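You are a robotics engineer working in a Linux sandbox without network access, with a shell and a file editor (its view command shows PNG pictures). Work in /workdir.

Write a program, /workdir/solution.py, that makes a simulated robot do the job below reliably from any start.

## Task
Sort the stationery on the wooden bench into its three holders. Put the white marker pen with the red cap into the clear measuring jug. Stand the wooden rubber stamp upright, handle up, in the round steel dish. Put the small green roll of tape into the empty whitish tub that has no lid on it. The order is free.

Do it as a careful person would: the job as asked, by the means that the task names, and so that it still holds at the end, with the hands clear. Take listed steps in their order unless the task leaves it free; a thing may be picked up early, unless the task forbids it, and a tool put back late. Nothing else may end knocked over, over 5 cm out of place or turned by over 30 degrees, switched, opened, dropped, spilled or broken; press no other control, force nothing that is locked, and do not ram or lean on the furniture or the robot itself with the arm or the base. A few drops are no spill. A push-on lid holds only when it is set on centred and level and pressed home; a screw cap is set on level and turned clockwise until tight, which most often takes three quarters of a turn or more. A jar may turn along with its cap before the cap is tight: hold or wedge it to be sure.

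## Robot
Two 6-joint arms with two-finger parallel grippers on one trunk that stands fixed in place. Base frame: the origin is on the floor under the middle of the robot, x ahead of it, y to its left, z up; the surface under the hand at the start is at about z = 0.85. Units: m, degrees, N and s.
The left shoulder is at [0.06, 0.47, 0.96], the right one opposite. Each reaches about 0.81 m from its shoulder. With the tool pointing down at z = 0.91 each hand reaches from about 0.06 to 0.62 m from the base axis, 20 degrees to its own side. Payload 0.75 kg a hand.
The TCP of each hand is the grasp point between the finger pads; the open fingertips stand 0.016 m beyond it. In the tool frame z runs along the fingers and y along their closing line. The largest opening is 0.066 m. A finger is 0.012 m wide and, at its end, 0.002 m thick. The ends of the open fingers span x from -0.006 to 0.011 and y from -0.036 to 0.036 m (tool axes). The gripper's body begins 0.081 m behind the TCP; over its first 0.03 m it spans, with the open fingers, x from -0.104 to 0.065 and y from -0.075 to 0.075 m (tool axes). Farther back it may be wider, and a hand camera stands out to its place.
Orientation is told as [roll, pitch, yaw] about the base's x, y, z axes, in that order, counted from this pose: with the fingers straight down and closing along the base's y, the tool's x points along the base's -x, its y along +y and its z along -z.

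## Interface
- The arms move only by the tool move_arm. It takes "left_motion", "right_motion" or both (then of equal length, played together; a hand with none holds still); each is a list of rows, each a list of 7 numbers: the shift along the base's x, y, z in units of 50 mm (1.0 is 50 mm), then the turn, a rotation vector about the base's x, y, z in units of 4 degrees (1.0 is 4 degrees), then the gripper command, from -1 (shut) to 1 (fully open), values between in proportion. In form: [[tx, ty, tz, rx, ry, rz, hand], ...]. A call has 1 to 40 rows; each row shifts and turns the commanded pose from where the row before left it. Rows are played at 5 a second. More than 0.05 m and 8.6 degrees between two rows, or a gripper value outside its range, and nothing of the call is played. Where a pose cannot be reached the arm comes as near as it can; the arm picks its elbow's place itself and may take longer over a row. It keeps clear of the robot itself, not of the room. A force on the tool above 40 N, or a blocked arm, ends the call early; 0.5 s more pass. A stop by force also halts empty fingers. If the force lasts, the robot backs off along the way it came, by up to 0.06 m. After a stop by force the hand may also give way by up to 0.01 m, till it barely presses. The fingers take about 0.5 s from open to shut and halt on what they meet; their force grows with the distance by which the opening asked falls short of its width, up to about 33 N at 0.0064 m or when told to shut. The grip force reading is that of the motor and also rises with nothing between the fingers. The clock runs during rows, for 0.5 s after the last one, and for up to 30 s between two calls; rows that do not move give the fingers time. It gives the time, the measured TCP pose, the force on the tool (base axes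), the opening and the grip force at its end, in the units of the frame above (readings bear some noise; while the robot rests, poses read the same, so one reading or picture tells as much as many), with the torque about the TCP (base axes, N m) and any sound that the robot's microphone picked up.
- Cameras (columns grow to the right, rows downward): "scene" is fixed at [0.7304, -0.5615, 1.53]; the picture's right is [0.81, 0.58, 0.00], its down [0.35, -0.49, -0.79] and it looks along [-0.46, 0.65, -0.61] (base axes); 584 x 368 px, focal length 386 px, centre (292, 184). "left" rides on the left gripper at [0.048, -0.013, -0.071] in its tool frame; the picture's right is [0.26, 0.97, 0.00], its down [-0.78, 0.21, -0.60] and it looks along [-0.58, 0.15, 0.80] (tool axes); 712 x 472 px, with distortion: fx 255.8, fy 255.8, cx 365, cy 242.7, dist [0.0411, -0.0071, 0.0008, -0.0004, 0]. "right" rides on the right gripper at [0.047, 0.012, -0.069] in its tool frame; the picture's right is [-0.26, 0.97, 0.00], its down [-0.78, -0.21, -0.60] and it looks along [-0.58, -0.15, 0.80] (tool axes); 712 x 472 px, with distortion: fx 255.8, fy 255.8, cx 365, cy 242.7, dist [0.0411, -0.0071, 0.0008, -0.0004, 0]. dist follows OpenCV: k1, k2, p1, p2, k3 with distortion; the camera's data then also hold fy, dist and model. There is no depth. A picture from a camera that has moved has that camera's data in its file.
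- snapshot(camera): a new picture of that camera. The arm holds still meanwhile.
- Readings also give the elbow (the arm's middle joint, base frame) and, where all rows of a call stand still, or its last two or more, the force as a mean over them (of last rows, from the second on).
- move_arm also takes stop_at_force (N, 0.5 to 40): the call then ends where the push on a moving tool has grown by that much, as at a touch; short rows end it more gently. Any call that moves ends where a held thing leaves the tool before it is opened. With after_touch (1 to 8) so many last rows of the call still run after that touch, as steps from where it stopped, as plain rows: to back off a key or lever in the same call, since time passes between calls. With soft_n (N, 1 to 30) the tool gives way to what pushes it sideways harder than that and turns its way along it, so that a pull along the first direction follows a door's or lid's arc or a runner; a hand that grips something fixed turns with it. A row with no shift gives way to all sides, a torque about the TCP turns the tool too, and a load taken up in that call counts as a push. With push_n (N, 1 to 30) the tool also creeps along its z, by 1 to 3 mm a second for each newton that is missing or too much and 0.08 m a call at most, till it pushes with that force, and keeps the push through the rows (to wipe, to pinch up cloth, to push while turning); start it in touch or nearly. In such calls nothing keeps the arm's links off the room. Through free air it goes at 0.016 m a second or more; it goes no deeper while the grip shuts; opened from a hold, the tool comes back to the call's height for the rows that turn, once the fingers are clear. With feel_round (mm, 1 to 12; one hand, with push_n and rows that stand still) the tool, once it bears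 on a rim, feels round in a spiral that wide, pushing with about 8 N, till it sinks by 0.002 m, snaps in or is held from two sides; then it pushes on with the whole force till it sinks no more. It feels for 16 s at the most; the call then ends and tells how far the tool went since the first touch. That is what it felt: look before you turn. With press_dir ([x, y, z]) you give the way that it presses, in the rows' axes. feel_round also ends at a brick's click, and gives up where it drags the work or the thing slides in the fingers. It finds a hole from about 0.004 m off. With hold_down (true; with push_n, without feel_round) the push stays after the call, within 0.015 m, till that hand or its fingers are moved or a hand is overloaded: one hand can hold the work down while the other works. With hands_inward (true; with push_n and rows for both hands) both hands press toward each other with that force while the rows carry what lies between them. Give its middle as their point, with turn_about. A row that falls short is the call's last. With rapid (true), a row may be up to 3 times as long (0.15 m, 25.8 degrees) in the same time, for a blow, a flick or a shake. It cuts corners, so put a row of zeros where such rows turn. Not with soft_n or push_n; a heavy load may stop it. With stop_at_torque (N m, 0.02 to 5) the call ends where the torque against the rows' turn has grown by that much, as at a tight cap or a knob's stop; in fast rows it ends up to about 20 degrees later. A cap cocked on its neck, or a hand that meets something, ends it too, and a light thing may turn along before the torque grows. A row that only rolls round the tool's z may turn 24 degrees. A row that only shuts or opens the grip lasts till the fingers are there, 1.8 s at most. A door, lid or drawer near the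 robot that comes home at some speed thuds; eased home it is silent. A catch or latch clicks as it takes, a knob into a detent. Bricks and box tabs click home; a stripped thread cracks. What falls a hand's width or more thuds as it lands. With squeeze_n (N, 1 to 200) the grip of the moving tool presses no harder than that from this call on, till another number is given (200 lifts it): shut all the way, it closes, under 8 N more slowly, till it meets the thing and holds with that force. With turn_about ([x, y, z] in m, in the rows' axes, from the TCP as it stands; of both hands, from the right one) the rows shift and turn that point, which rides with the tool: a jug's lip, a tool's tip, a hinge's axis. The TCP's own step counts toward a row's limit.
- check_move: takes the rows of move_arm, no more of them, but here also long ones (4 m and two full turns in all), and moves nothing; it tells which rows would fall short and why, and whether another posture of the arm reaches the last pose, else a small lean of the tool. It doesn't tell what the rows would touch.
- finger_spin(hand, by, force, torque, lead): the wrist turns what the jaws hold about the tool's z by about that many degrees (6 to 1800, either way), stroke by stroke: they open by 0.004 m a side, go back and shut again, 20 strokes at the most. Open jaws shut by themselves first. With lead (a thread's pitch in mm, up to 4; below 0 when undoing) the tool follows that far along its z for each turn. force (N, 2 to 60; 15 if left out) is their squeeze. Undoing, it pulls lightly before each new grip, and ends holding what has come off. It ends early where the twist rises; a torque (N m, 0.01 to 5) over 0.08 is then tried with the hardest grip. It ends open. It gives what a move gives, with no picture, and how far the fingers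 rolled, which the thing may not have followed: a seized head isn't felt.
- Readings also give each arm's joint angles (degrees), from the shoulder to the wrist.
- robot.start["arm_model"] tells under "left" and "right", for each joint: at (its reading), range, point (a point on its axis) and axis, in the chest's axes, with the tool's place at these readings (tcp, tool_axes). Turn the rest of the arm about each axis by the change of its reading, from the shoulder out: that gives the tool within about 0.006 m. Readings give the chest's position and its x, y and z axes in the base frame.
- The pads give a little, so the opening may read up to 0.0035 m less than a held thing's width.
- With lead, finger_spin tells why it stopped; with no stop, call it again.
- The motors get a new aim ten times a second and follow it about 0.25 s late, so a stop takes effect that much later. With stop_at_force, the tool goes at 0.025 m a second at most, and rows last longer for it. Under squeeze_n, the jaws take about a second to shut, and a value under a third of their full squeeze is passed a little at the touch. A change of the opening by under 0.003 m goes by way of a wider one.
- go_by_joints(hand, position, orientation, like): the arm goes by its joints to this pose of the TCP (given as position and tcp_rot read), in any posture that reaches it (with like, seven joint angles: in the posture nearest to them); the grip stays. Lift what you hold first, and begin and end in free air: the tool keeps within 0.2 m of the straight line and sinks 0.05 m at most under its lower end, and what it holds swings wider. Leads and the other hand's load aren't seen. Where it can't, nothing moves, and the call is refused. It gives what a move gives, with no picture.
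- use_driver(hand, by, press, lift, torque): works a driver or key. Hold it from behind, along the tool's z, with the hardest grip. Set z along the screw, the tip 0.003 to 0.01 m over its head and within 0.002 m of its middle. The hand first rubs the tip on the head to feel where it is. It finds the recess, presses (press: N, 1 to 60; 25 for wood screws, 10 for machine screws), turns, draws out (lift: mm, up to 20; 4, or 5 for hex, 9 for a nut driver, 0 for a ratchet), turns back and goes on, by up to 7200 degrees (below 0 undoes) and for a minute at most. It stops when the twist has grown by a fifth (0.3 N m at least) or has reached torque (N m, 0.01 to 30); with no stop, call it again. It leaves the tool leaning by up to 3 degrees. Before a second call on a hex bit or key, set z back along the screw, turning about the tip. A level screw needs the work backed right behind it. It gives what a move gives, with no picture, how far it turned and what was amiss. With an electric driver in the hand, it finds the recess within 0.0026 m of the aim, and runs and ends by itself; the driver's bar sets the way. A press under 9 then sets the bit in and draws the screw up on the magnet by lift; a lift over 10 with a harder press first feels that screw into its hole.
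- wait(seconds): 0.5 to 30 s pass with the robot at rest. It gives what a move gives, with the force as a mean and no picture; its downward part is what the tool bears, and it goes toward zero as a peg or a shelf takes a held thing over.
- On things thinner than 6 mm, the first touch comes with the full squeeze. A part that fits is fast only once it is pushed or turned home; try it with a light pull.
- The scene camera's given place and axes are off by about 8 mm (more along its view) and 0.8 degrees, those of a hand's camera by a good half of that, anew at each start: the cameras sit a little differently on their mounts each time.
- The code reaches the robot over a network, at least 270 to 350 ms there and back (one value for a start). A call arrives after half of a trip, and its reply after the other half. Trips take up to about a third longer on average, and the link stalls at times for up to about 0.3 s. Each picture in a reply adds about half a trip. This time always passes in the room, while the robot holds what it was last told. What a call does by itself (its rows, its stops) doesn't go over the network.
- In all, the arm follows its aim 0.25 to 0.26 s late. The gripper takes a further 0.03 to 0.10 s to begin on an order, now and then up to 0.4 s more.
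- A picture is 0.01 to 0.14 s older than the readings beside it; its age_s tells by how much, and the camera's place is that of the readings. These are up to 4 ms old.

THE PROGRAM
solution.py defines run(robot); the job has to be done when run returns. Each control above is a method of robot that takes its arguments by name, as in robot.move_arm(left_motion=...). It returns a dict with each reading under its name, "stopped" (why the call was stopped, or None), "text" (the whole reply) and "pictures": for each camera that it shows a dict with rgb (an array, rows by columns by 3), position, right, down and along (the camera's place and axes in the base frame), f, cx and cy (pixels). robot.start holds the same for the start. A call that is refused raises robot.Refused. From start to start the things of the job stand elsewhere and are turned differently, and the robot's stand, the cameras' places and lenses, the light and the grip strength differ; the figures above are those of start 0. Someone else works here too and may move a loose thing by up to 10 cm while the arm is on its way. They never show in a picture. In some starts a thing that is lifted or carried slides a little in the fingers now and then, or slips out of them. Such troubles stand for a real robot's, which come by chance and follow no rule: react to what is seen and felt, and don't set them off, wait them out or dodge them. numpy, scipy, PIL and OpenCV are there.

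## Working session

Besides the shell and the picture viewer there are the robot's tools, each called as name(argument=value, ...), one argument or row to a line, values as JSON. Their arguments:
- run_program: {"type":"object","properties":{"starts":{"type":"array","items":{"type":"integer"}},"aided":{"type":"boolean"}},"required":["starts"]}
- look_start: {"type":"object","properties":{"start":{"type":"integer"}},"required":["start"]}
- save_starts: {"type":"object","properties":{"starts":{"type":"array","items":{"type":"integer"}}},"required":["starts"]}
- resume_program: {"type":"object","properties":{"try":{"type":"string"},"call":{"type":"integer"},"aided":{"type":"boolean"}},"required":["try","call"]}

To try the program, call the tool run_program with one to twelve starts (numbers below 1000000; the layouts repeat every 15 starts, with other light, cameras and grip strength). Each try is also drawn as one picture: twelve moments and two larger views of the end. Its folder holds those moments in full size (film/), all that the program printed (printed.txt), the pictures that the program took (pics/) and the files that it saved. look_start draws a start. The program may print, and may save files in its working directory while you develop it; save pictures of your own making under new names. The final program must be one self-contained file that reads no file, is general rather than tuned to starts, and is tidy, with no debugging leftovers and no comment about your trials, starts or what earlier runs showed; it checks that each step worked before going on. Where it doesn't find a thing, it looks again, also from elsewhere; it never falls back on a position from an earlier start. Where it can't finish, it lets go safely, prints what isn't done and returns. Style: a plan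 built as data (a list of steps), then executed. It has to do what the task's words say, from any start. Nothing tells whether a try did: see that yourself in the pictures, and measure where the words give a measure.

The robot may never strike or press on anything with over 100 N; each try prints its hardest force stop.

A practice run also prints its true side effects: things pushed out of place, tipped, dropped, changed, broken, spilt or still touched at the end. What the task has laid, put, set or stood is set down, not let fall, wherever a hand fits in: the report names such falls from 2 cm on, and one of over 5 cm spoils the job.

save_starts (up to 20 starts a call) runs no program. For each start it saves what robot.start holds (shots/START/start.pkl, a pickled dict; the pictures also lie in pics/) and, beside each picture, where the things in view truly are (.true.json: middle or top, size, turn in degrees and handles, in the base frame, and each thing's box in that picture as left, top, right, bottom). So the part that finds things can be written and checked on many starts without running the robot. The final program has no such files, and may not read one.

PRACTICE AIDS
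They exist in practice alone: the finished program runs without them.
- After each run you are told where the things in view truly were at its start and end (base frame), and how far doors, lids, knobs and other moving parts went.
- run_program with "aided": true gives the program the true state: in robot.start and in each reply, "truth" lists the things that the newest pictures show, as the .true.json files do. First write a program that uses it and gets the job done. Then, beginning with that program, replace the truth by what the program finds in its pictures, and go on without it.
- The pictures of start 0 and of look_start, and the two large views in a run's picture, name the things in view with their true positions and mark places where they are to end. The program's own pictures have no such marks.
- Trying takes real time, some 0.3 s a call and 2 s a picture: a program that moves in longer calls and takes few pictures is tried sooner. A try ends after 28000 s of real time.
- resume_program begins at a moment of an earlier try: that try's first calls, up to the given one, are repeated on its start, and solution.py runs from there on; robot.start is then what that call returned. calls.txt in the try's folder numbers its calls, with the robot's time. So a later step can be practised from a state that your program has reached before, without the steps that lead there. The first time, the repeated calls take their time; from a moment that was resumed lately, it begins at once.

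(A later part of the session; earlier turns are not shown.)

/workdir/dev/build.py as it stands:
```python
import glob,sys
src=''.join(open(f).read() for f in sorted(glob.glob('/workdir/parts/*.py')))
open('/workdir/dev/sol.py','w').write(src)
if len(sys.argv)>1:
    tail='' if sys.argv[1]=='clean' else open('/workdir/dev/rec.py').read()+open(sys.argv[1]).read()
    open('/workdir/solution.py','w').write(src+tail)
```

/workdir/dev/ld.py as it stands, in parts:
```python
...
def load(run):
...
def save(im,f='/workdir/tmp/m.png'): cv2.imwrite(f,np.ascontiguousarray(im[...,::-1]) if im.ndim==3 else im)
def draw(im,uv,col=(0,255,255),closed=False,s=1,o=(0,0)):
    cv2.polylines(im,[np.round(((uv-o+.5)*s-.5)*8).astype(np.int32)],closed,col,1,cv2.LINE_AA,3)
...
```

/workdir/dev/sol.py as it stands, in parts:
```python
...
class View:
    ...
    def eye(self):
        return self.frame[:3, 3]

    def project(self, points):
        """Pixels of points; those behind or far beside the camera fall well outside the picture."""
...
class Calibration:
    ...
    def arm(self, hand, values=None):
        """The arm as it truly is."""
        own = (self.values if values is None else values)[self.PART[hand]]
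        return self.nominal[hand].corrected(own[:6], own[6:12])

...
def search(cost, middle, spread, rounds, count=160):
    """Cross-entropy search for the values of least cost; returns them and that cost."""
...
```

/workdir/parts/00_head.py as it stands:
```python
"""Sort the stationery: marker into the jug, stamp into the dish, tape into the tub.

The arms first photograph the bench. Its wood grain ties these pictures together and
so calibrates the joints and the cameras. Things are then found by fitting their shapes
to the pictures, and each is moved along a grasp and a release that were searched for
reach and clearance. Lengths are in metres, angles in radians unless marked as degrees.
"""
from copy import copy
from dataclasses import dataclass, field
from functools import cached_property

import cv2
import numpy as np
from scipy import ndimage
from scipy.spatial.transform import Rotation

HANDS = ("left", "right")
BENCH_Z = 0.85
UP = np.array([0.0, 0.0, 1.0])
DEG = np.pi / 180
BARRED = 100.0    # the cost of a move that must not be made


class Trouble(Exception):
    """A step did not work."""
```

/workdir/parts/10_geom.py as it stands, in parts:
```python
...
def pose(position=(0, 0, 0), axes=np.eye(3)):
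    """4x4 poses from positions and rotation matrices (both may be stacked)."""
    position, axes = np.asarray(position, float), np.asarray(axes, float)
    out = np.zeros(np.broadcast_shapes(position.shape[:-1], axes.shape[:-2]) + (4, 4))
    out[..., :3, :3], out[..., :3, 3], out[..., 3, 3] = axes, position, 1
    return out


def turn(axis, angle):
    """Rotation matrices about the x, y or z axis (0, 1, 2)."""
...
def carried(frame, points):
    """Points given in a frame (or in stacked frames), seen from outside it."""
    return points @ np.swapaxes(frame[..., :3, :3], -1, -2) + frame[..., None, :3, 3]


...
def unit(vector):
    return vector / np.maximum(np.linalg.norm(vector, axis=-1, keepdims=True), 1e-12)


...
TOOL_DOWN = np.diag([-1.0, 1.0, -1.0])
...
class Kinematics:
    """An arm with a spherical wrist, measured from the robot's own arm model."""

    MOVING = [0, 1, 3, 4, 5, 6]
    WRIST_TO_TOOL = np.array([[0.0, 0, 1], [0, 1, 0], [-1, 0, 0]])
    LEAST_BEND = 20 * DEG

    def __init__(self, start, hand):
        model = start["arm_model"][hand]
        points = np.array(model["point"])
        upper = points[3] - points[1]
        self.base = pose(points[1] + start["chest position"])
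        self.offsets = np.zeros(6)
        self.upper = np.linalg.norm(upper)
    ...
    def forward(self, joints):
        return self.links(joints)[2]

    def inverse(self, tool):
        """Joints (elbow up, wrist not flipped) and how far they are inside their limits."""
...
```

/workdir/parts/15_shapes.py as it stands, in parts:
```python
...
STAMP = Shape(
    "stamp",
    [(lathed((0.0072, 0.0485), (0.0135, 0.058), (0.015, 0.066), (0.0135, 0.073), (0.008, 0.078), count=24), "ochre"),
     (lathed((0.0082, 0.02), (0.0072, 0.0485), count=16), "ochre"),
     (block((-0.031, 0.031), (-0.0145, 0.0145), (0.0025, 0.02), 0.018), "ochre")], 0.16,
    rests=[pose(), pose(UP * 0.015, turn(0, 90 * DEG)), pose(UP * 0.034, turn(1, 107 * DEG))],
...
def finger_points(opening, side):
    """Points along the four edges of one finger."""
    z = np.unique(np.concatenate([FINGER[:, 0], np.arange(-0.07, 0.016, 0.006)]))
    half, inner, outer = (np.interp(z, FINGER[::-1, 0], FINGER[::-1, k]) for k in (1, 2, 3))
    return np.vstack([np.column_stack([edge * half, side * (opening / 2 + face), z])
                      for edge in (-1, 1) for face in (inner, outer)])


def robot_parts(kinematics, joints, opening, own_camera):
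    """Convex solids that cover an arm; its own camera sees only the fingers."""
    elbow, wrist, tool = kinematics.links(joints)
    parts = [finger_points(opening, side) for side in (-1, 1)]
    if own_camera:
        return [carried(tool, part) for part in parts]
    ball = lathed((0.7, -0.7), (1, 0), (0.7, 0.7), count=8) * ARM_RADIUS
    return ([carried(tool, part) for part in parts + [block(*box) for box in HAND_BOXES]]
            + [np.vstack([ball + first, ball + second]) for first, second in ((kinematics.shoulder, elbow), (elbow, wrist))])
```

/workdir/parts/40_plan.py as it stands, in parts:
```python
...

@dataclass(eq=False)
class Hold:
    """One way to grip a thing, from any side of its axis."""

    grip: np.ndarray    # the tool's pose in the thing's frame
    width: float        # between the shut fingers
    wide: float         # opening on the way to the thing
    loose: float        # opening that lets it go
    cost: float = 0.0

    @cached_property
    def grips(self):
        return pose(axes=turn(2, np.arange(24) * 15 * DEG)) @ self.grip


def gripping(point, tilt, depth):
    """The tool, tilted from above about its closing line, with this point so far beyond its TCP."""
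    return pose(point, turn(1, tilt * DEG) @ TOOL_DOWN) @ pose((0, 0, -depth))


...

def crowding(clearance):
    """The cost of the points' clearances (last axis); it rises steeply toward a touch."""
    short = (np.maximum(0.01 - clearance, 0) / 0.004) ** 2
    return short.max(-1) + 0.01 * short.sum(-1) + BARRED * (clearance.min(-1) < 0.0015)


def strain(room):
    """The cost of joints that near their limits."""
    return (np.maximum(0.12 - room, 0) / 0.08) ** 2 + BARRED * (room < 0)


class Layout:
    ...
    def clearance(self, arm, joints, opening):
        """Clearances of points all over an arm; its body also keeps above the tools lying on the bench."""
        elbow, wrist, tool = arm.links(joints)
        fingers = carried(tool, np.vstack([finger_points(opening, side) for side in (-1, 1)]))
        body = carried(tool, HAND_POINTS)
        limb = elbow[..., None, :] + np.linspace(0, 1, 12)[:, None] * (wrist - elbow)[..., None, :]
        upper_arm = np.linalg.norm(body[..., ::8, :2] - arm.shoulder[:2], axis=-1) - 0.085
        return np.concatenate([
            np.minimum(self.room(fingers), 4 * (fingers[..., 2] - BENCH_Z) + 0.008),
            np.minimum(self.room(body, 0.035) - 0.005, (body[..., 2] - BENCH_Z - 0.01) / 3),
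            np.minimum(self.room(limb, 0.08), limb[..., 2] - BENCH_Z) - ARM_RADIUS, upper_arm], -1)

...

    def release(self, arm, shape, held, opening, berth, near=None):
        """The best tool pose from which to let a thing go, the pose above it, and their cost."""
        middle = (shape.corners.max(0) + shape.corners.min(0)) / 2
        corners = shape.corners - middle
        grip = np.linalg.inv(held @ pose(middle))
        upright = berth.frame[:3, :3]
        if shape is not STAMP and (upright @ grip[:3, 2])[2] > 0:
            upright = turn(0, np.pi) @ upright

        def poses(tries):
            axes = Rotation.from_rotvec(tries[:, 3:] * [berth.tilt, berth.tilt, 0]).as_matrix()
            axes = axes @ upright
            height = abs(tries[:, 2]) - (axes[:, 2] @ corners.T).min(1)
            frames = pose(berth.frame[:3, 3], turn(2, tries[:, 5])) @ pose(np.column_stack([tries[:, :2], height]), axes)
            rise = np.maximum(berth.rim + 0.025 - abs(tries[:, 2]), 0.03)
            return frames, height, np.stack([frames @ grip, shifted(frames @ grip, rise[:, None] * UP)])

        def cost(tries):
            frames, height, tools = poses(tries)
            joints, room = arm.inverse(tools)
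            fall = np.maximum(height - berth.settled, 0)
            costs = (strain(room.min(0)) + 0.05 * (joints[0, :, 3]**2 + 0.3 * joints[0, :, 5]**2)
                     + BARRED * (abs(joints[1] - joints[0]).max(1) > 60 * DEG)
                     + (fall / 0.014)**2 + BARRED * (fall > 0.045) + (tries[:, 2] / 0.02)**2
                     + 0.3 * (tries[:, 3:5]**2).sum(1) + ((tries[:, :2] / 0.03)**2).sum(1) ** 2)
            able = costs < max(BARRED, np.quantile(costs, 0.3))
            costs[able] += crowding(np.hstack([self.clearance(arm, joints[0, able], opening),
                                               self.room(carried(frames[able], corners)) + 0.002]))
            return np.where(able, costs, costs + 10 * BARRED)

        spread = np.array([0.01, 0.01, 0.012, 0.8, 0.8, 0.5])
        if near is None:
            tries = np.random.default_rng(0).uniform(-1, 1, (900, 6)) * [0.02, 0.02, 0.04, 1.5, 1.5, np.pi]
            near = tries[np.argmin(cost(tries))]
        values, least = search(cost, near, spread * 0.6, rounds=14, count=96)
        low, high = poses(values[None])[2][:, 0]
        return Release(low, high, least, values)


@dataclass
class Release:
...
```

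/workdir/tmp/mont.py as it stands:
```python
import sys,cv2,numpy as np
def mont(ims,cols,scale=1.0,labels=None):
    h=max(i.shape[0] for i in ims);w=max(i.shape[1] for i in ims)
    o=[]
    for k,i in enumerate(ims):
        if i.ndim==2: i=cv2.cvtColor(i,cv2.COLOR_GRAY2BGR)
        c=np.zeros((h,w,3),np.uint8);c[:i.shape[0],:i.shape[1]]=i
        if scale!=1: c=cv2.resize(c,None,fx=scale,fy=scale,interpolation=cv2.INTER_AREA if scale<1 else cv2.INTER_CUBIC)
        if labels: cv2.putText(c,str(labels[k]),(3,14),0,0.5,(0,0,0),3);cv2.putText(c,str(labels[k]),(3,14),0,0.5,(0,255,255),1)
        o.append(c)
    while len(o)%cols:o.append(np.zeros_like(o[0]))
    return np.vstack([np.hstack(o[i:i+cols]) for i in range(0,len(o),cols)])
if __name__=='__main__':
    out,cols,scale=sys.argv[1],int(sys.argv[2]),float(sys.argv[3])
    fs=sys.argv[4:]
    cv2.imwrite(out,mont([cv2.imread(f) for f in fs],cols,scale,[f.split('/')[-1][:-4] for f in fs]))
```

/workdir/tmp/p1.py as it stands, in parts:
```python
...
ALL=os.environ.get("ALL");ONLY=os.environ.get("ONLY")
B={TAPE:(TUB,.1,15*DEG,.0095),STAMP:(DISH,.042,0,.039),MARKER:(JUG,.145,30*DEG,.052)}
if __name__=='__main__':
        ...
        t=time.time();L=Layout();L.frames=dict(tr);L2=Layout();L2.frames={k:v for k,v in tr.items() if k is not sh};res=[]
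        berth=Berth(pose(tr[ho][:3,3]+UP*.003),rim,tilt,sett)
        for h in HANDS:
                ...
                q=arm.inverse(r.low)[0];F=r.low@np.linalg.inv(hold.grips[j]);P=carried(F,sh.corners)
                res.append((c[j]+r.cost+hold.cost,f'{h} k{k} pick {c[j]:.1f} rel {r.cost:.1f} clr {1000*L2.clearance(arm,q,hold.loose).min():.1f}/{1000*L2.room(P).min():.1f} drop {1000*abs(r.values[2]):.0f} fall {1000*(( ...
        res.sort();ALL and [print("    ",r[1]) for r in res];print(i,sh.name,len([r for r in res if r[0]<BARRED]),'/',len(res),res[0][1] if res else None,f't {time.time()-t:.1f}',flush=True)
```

```bash
cd /workdir && export OMP_NUM_THREADS=1 OPENBLAS_NUM_THREADS=1; python3 - <<'EOF'
p='/workdir/parts/40_plan.py';s=open(p).read()
a=s.index("@dataclass\nclass Berth");b=s.index("def crowding")
s=s[:a]+'''@dataclass
class Berth:
    """Where a thing is to be set down."""

    floor: np.ndarray   # the middle of it
    rim: float          # height of what the thing has to be lifted over
    settled: float      # height of the thing's middle once it has come to rest
    lean: float = 0.0   # how far the tool may lean, if the thing may arrive in any attitude
    axes: np.ndarray = None    # else the thing's axes, but for a turn about the vertical


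@dataclass
class Release:
    way: np.ndarray     # tool poses, from where the thing is let go up to clear of the rim
    cost: float
    values: np.ndarray


'''+s[b:]
a=s.index("    def release(");
s=s[:a]+'''    def release(self, arm, shape, held, opening, berth, near=None):
        """The best way to bring a held thing down into a berth, searched afresh or near earlier values."""
        corners, grip = shape.corners - shape.middle, np.linalg.inv(held @ pose(shape.middle))
        axes = TOOL_DOWN @ held[:3, :3] if berth.axes is None else berth.axes
        across = unit(np.cross(berth.floor - arm.shoulder, UP))
        stations = np.array([0, 0.25, 0.5, 0.75, 1])[:, None, None]

        def ways(tries):
            """A try: shift on the floor, drop, lean, turn about the vertical, and further lean on the way up."""
            drop, turned = abs(tries[:, 2]), turn(2, tries[:, 5])
            leaning = Rotation.from_rotvec(tries[:, 3:6] * [berth.lean, berth.lean, 0]).as_matrix() @ axes
            height = drop - (leaning[:, 2] @ corners.T).min(1)
            low = pose(berth.floor, turned) @ pose(np.column_stack([tries[:, :2], height]), leaning)
            rise = np.maximum(berth.rim + 0.025 - drop, 0.03)[:, None] * UP
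            bow = Rotation.from_rotvec((stations**2 * tries[:, 6:] * across).reshape(-1, 3)).as_matrix()
            return pose(low[:, :3, 3] + stations * rise, bow.reshape(5, -1, 3, 3) @ low[:, :3, :3]), height

        def cost(tries):
            frames, height = ways(tries)
            tools = frames @ grip
            joints, room = arm.inverse(tools)
            fall = np.maximum(height - berth.settled, 0)
            costs = (strain(room.min(0)) + 0.05 * (joints[0, :, 3]**2 + 0.3 * joints[0, :, 5]**2)
                     + BARRED * (abs(np.diff(joints, axis=0)).max((0, 2)) > 25 * DEG)
                     + (fall / 0.014)**2 + BARRED * (fall > 0.042) + (tries[:, 2] / 0.02)**2
                     + 0.1 * (tries[:, 3:5]**2).sum(1) + ((tries[:, :2] / 0.03)**2).sum(1)**2 + 3 * tries[:, 6]**2)
            able = costs < max(BARRED, np.quantile(costs, 0.3))
            passing = np.concatenate([carried(tools[1:4, able], fingers(opening)[::2]),
                                      carried(frames[1:4, able], corners[::3])], -2)
            costs[able] += crowding(np.hstack([self.clearance(arm, joints[0, able], opening), *self.room(passing),
                                               self.room(carried(frames[0, able], corners)) + 0.001]))
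            return np.where(able, costs, costs + 10 * BARRED)

        if near is None:
            tries = np.random.default_rng(0).uniform(-1, 1, (1200, 7)) * [0.02, 0.02, 0.04, 1, 1, np.pi, 0.25]
            tries[:, 6] += 0.25
            near = tries[np.argmin(cost(tries))]
        values, least = search(cost, near, [0.006, 0.006, 0.007, 0.3, 0.3, 0.3, 0.1], rounds=14, count=96)
        return Release(ways(values[None])[0][:, 0] @ grip, least, values)

    def route(self, arm, start, goal, opening, load):
        """Joints on a way between two postures, raised at the shoulder as far as the things below demand."""
        def path(first, last):
            corners = np.array([start, start - first * np.eye(6)[1], goal - last * np.eye(6)[1], goal])
            return np.vstack([np.linspace(a, b, count, endpoint=False)
                              for a, b, count in zip(corners, corners[1:], (4, 24, 4))] + [goal])

        def cost(joints):
            tools = arm.forward(joints)
            low = carried(tools, np.vstack([fingers(opening)[::4], load]))
            clearance = np.hstack([self.clearance(arm, joints, opening), self.room(low), low[..., 2] - BENCH_Z - 0.035])
            steps = np.linalg.norm(np.gradient(tools[:, :3, 3], axis=0), axis=1) + 0.1 * abs(np.gradient(joints, axis=0)).max(1)
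            short = np.maximum(0.025 - clearance.min(1), 0)
            return steps @ (1 + (short / 0.004)**2 + BARRED * (short > 0.02)) + BARRED * (joints[:, 1].min() < arm.limits[1, 0])

        rises = np.array([0, 7, 15, 25, 38]) * DEG
        return min((path(first, last) for first in rises for last in rises), key=cost)
'''
s=s.replace('''        fingers = carried(tool, np.vstack([finger_points(opening, side) for side in (-1, 1)]))
        body =''','''        tips = carried(tool, fingers(opening))
        body =''').replace("np.minimum(self.room(fingers), 4 * (fingers[..., 2] - BENCH_Z) + 0.008)","np.minimum(self.room(tips), 4 * (tips[..., 2] - BENCH_Z) + 0.008)")
s=s.replace("(clearance.min(-1) < 0.0015)","(clearance.min(-1) < 0.002)")
open(p,'w').write(s)
p='/workdir/parts/15_shapes.py';s=open(p).read()
s=s.replace('''def robot_parts(''','''@cache
def fingers(opening):
    return np.vstack([finger_points(opening, side) for side in (-1, 1)])


def robot_parts(''')
s=s.replace('''    @cached_property
    def spacing''','''    @cached_property
    def middle(self):
        return (self.corners.max(0) + self.corners.min(0)) / 2

    @cached_property
    def spacing''')
open(p,'w').write(s)
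p='/workdir/parts/00_head.py';s=open(p).read()
s=s.replace('import cached_property','import cache, cached_property')
open(p,'w').write(s)
p='/workdir/parts/10_geom.py';s=open(p).read()
s=s.replace('LEAST_BEND = 20','LEAST_BEND = 16')
open(p,'w').write(s)
p='/workdir/tmp/p1.py';s=open(p).read()
s=s.replace("15*DEG,.0095","35*DEG,.0095").replace("30*DEG,.052","55*DEG,.052")
s=s.replace("Berth(pose(tr[ho][:3,3]+UP*.003),rim,tilt,sett)","Berth(tr[ho][:3,3]+UP*.003,rim,sett,tilt,np.eye(3) if sh is STAMP else None)").replace("r.low","r.way[0]")
s=s.replace("lean {np","bow {r.values[6]/DEG:.0f} room {arm.inverse(r.way)[1].min():.2f} lean {np")
open(p,'w').write(s)
EOF
python3 dev/build.py; python3 tmp/p1.py 0 1 2 3 4 5 6 7 > tmp/a.txt & python3 tmp/p1.py 8 9 10 11 12 13 14 > tmp/b.txt; wait; cat tmp/a.txt tmp/b.txt | sort -s -k2,2 | grep -v stamp
```

```text
475
475
0 marker 5 / 6 left k3 pick 0.5 rel 0.6 clr 9.6/8.1 drop 0 fall 8 tilt 33 bow 11 room 0.29 lean 22 t 1.7
1 marker 3 / 9 left k11 pick 0.1 rel 7.8 clr 7.0/6.4 drop 25 fall 32 tilt 35 bow 21 room 0.11 lean 40 t 2.2
2 marker 5 / 8 left k3 pick 0.4 rel 0.7 clr 9.2/8.2 drop 0 fall 9 tilt 32 bow 15 room 0.66 lean 24 t 2.2
3 marker 2 / 2 left k4 pick 0.0 rel 2.1 clr 7.3/6.6 drop 9 fall 16 tilt 34 bow 5 room 0.20 lean 31 t 0.5
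4 marker 7 / 14 left k3 pick 0.4 rel 0.7 clr 9.4/8.4 drop 0 fall 8 tilt 32 bow 16 room 0.44 lean 24 t 3.2
5 marker 6 / 9 left k9 pick 0.4 rel 0.7 clr 9.3/8.3 drop 0 fall 9 tilt 32 bow 13 room 0.38 lean 24 t 2.4
6 marker 7 / 10 left k3 pick 0.5 rel 0.5 clr 9.4/8.4 drop 0 fall 8 tilt 33 bow 7 room 0.13 lean 22 t 2.7
7 marker 2 / 2 left k11 pick 2.3 rel 2.4 clr 7.9/9.1 drop 22 fall 11 tilt 59 bow 3 room 0.44 lean 17 t 0.7
8 marker 1 / 2 left k5 pick 0.2 rel 5.4 clr 5.7/4.6 drop 17 fall 22 tilt 39 bow 29 room 0.44 lean 36 t 0.7
9 marker 10 / 10 left k3 pick 0.4 rel 0.8 clr 9.5/8.0 drop 0 fall 8 tilt 33 bow 18 room 0.77 lean 23 t 3.2
10 marker 4 / 5 left k3 pick 0.4 rel 0.7 clr 9.3/8.3 drop 0 fall 9 tilt 32 bow 15 room 0.32 lean 24 t 1.2
11 marker 1 / 7 left k7 pick 0.1 rel 6.0 clr 6.8/7.0 drop 18 fall 28 tilt 29 bow 20 room 0.47 lean 36 t 1.6
12 marker 3 / 3 left k10 pick 0.0 rel 1.1 clr 7.5/7.9 drop 10 fall 4 tilt 52 bow 14 room 0.43 lean 14 t 0.9
13 marker 4 / 5 left k3 pick 0.4 rel 0.6 clr 9.6/8.1 drop 0 fall 8 tilt 33 bow 11 room 0.39 lean 22 t 1.3
14 marker 10 / 13 left k3 pick 0.4 rel 0.7 clr 9.4/8.0 drop 0 fall 8 tilt 32 bow 15 room 0.33 lean 23 t 3.0
0 tape 8 / 14 right k6 pick 0.2 rel 4.9 clr 4.2/6.6 drop 11 fall 19 tilt 16 bow 2 room 0.34 lean 16 t 2.4
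1 tape 8 / 10 right k6 pick 0.2 rel 4.9 clr 4.3/6.9 drop 11 fall 20 tilt 16 bow 4 room 0.37 lean 16 t 1.7
2 tape 8 / 14 right k2 pick 0.2 rel 5.0 clr 4.2/6.5 drop 11 fall 19 tilt 15 bow 12 room 0.23 lean 15 t 2.5
3 tape 8 / 8 right k6 pick 0.2 rel 4.9 clr 4.3/6.9 drop 12 fall 20 tilt 15 bow 4 room 0.44 lean 15 t 1.5
4 tape 8 / 10 right k6 pick 0.2 rel 4.9 clr 4.3/7.1 drop 11 fall 20 tilt 16 bow 5 room 0.59 lean 16 t 1.7
5 tape 8 / 8 right k6 pick 0.2 rel 5.0 clr 4.2/5.8 drop 12 fall 19 tilt 14 bow 8 room 0.15 lean 14 t 1.3
6 tape 8 / 14 left k6 pick 0.2 rel 4.8 clr 4.2/6.3 drop 11 fall 19 tilt 16 bow 6 room 0.24 lean 16 t 2.1
7 tape 8 / 10 right k6 pick 0.2 rel 4.9 clr 4.3/7.5 drop 12 fall 20 tilt 16 bow 5 room 0.25 lean 16 t 1.7
8 tape 8 / 8 right k6 pick 0.2 rel 4.9 clr 4.2/6.4 drop 11 fall 19 tilt 16 bow 7 room 0.64 lean 16 t 1.5
9 tape 8 / 8 right k6 pick 0.2 rel 4.9 clr 4.2/6.7 drop 11 fall 19 tilt 16 bow 4 room 0.30 lean 16 t 1.6
10 tape 8 / 8 right k6 pick 0.2 rel 4.9 clr 4.2/6.6 drop 11 fall 19 tilt 16 bow 5 room 0.33 lean 16 t 1.5
11 tape 8 / 8 right k6 pick 0.2 rel 4.9 clr 4.2/6.5 drop 11 fall 19 tilt 16 bow 4 room 0.48 lean 16 t 1.5
12 tape 0 / 10 right k2 pick 0.3 rel 109.0 clr 0.7/2.1 drop 3 fall 20 tilt 35 bow 12 room 0.32 lean 35 t 1.5
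13 tape 8 / 8 right k6 pick 0.2 rel 4.9 clr 4.2/6.5 drop 11 fall 19 tilt 16 bow 7 room 0.56 lean 16 t 1.4
14 tape 8 / 10 right k6 pick 0.2 rel 4.9 clr 4.3/7.3 drop 12 fall 20 tilt 16 bow 6 room 0.54 lean 16 t 1.8
```

```bash
cd /workdir && export OMP_NUM_THREADS=1 OPENBLAS_NUM_THREADS=1; python3 - <<'EOF'
p='/workdir/parts/40_plan.py';s=open(p).read()
s=s.replace('''            costs[able] += crowding(np.hstack([self.clearance(arm, joints[0, able], opening), *self.room(passing),
                                               self.room(carried(frames[0, able], corners)) + 0.001]))
''','''            crowded = crowding(np.hstack([self.clearance(arm, joints[0, able], opening), *self.room(passing),
                                          self.room(carried(frames[0, able], corners)) + 0.001]))
            costs[able] += crowded + (crowded > BARRED) * 1000 * abs(0.04 - fall[able])
''')
s=s.replace("rounds=14, count=96","rounds=18, count=80")
open(p,'w').write(s)
EOF
python3 dev/build.py; ALL=1 ONLY=marker python3 tmp/p1.py 1 8 11 > tmp/a.txt & ALL=1 ONLY=tape python3 tmp/p1.py 12 > tmp/b.txt; wait; cat tmp/a.txt tmp/b.txt
```

```text
475
     left k9 pick 0.4 rel 6.4 clr 8.6/24.3 drop 18 fall 32 tilt 18 bow 13 room 0.12 lean 38
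     left k11 pick 0.1 rel 8.8 clr 8.9/7.9 drop 28 fall 35 tilt 34 bow 15 room 0.12 lean 42
     left k1 pick 0.0 rel 10.4 clr 7.8/6.6 drop 27 fall 39 tilt 23 bow 8 room 0.15 lean 44
     left k7 pick 0.1 rel 10.8 clr 7.9/7.0 drop 27 fall 40 tilt 20 bow 9 room 0.16 lean 45
     left k6 pick 0.1 rel 11.8 clr 5.4/4.4 drop 29 fall 40 tilt 28 bow 10 room 0.44 lean 47
     left k10 pick 0.1 rel 115.3 clr 1.3/8.7 drop 26 fall 40 tilt 20 bow 14 room 0.53 lean 50
     left k0 pick 0.0 rel 115.4 clr 1.3/16.8 drop 25 fall 40 tilt 14 bow 14 room 0.22 lean 61
     left k4 pick 0.2 rel 115.8 clr 1.3/7.8 drop 27 fall 40 tilt 22 bow 20 room 0.26 lean 51
     left k5 pick 0.2 rel 117.4 clr 0.2/15.1 drop 28 fall 40 tilt 25 bow 11 room 0.35 lean 73
1 marker 5 / 9 left k9 pick 0.4 rel 6.4 clr 8.6/24.3 drop 18 fall 32 tilt 18 bow 13 room 0.12 lean 38 t 2.1
     left k5 pick 0.2 rel 6.7 clr 6.4/5.4 drop 22 fall 27 tilt 37 bow 28 room 0.41 lean 39
     right k5 pick 0.0 rel 115.9 clr 0.8/14.9 drop 25 fall 40 tilt 12 bow 11 room 0.41 lean 69
8 marker 1 / 2 left k5 pick 0.2 rel 6.7 clr 6.4/5.4 drop 22 fall 27 tilt 37 bow 28 room 0.41 lean 39 t 0.6
     left k9 pick 0.4 rel 5.8 clr 9.7/19.1 drop 16 fall 31 tilt 15 bow 9 room 0.13 lean 41
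     left k7 pick 0.1 rel 6.7 clr 6.6/5.9 drop 21 fall 29 tilt 34 bow 19 room 0.12 lean 31
     left k11 pick 0.0 rel 6.9 clr 8.0/7.0 drop 24 fall 31 tilt 34 bow 11 room 0.12 lean 41
     left k10 pick 0.1 rel 7.4 clr 9.2/13.0 drop 23 fall 34 tilt 26 bow 8 room 0.13 lean 40
     left k5 pick 0.5 rel 7.3 clr 7.6/6.4 drop 24 fall 31 tilt 35 bow 10 room 0.23 lean 41
     left k6 pick 0.1 rel 10.5 clr 6.2/5.7 drop 28 fall 37 tilt 30 bow 20 room 0.47 lean 45
     right k5 pick 0.3 rel 125.1 clr -0.9/7.0 drop 37 fall 36 tilt 47 bow 12 room 0.17 lean 62
11 marker 6 / 7 left k9 pick 0.4 rel 5.8 clr 9.7/19.1 drop 16 fall 31 tilt 15 bow 9 room 0.13 lean 41 t 1.6
475
     right k6 pick 0.2 rel 115.2 clr 1.1/5.0 drop 22 fall 40 tilt 41 bow 8 room 0.32 lean 41
     right k3 pick 0.8 rel 115.0 clr 1.1/6.1 drop 17 fall 40 tilt 66 bow 1 room 0.27 lean 55
     right k5 pick 0.8 rel 116.2 clr 0.1/7.9 drop 18 fall 40 tilt 60 bow 5 room 0.39 lean 45
     right k2 pick 0.3 rel 117.2 clr 0.3/9.0 drop 26 fall 40 tilt 29 bow 15 room 0.34 lean 29
     right k7 pick 0.8 rel 116.6 clr 0.4/9.2 drop 24 fall 40 tilt 35 bow 6 room 0.32 lean 28
     right k1 pick 0.8 rel 116.9 clr 0.1/8.1 drop 20 fall 40 tilt 47 bow 9 room 0.34 lean 38
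     right k0 pick 3.6 rel 114.2 clr 1.5/2.7 drop 18 fall 40 tilt 60 bow 10 room 0.30 lean 36
     right k4 pick 3.6 rel 115.5 clr 0.7/9.0 drop 17 fall 40 tilt 68 bow 15 room 0.30 lean 39
     left k0 pick 3.6 rel 115.6 clr 1.1/7.4 drop 24 fall 40 tilt 36 bow 16 room 0.22 lean 44
     left k4 pick 3.6 rel 116.6 clr 0.6/-0.3 drop 18 fall 40 tilt 63 bow 6 room 0.26 lean 35
12 tape 0 / 10 right k6 pick 0.2 rel 115.2 clr 1.1/5.0 drop 22 fall 40 tilt 41 bow 8 room 0.32 lean 41 t 1.6
```

```bash
cd /workdir && export OMP_NUM_THREADS=1 OPENBLAS_NUM_THREADS=1; cat > tmp/t10.py <<'EOF'
import sys,time;sys.path.insert(0,'/workdir/dev')
from ld import *
LOG,NOTES,cal,V=load('runs/005_start4')
F=[v for v in V if v.tag=='finger'];ims=[]
for v in F[::2][:9]:
    q,o=v.arms['left'];T=cal.arm('left').forward(q);s=2.6
    c=v.project(carried(T,np.array([[0,0,-.05]])))[0];org=(c-[125,110]).astype(int)
    M=np.float32([[s,0,(-org[0]+.5)*s-.5],[0,s,(-org[1]+.5)*s-.5]])
    im=cv2.warpAffine(np.clip(255*(v.rgb/255.)**.5,0,255).astype(np.uint8),M,(650,572),flags=cv2.INTER_CUBIC)
    for side in(-1,1):
        for e,col in zip(finger_points(o,side).reshape(4,-1,3),[(0,255,255),(255,0,0)]*2): draw(im,v.project(carried(T,e)),col,s=s,o=org)
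    ims.append(im)
save(mont(ims,3,1))
EOF
python3 tmp/t10.py
```

```text
(no output)
```

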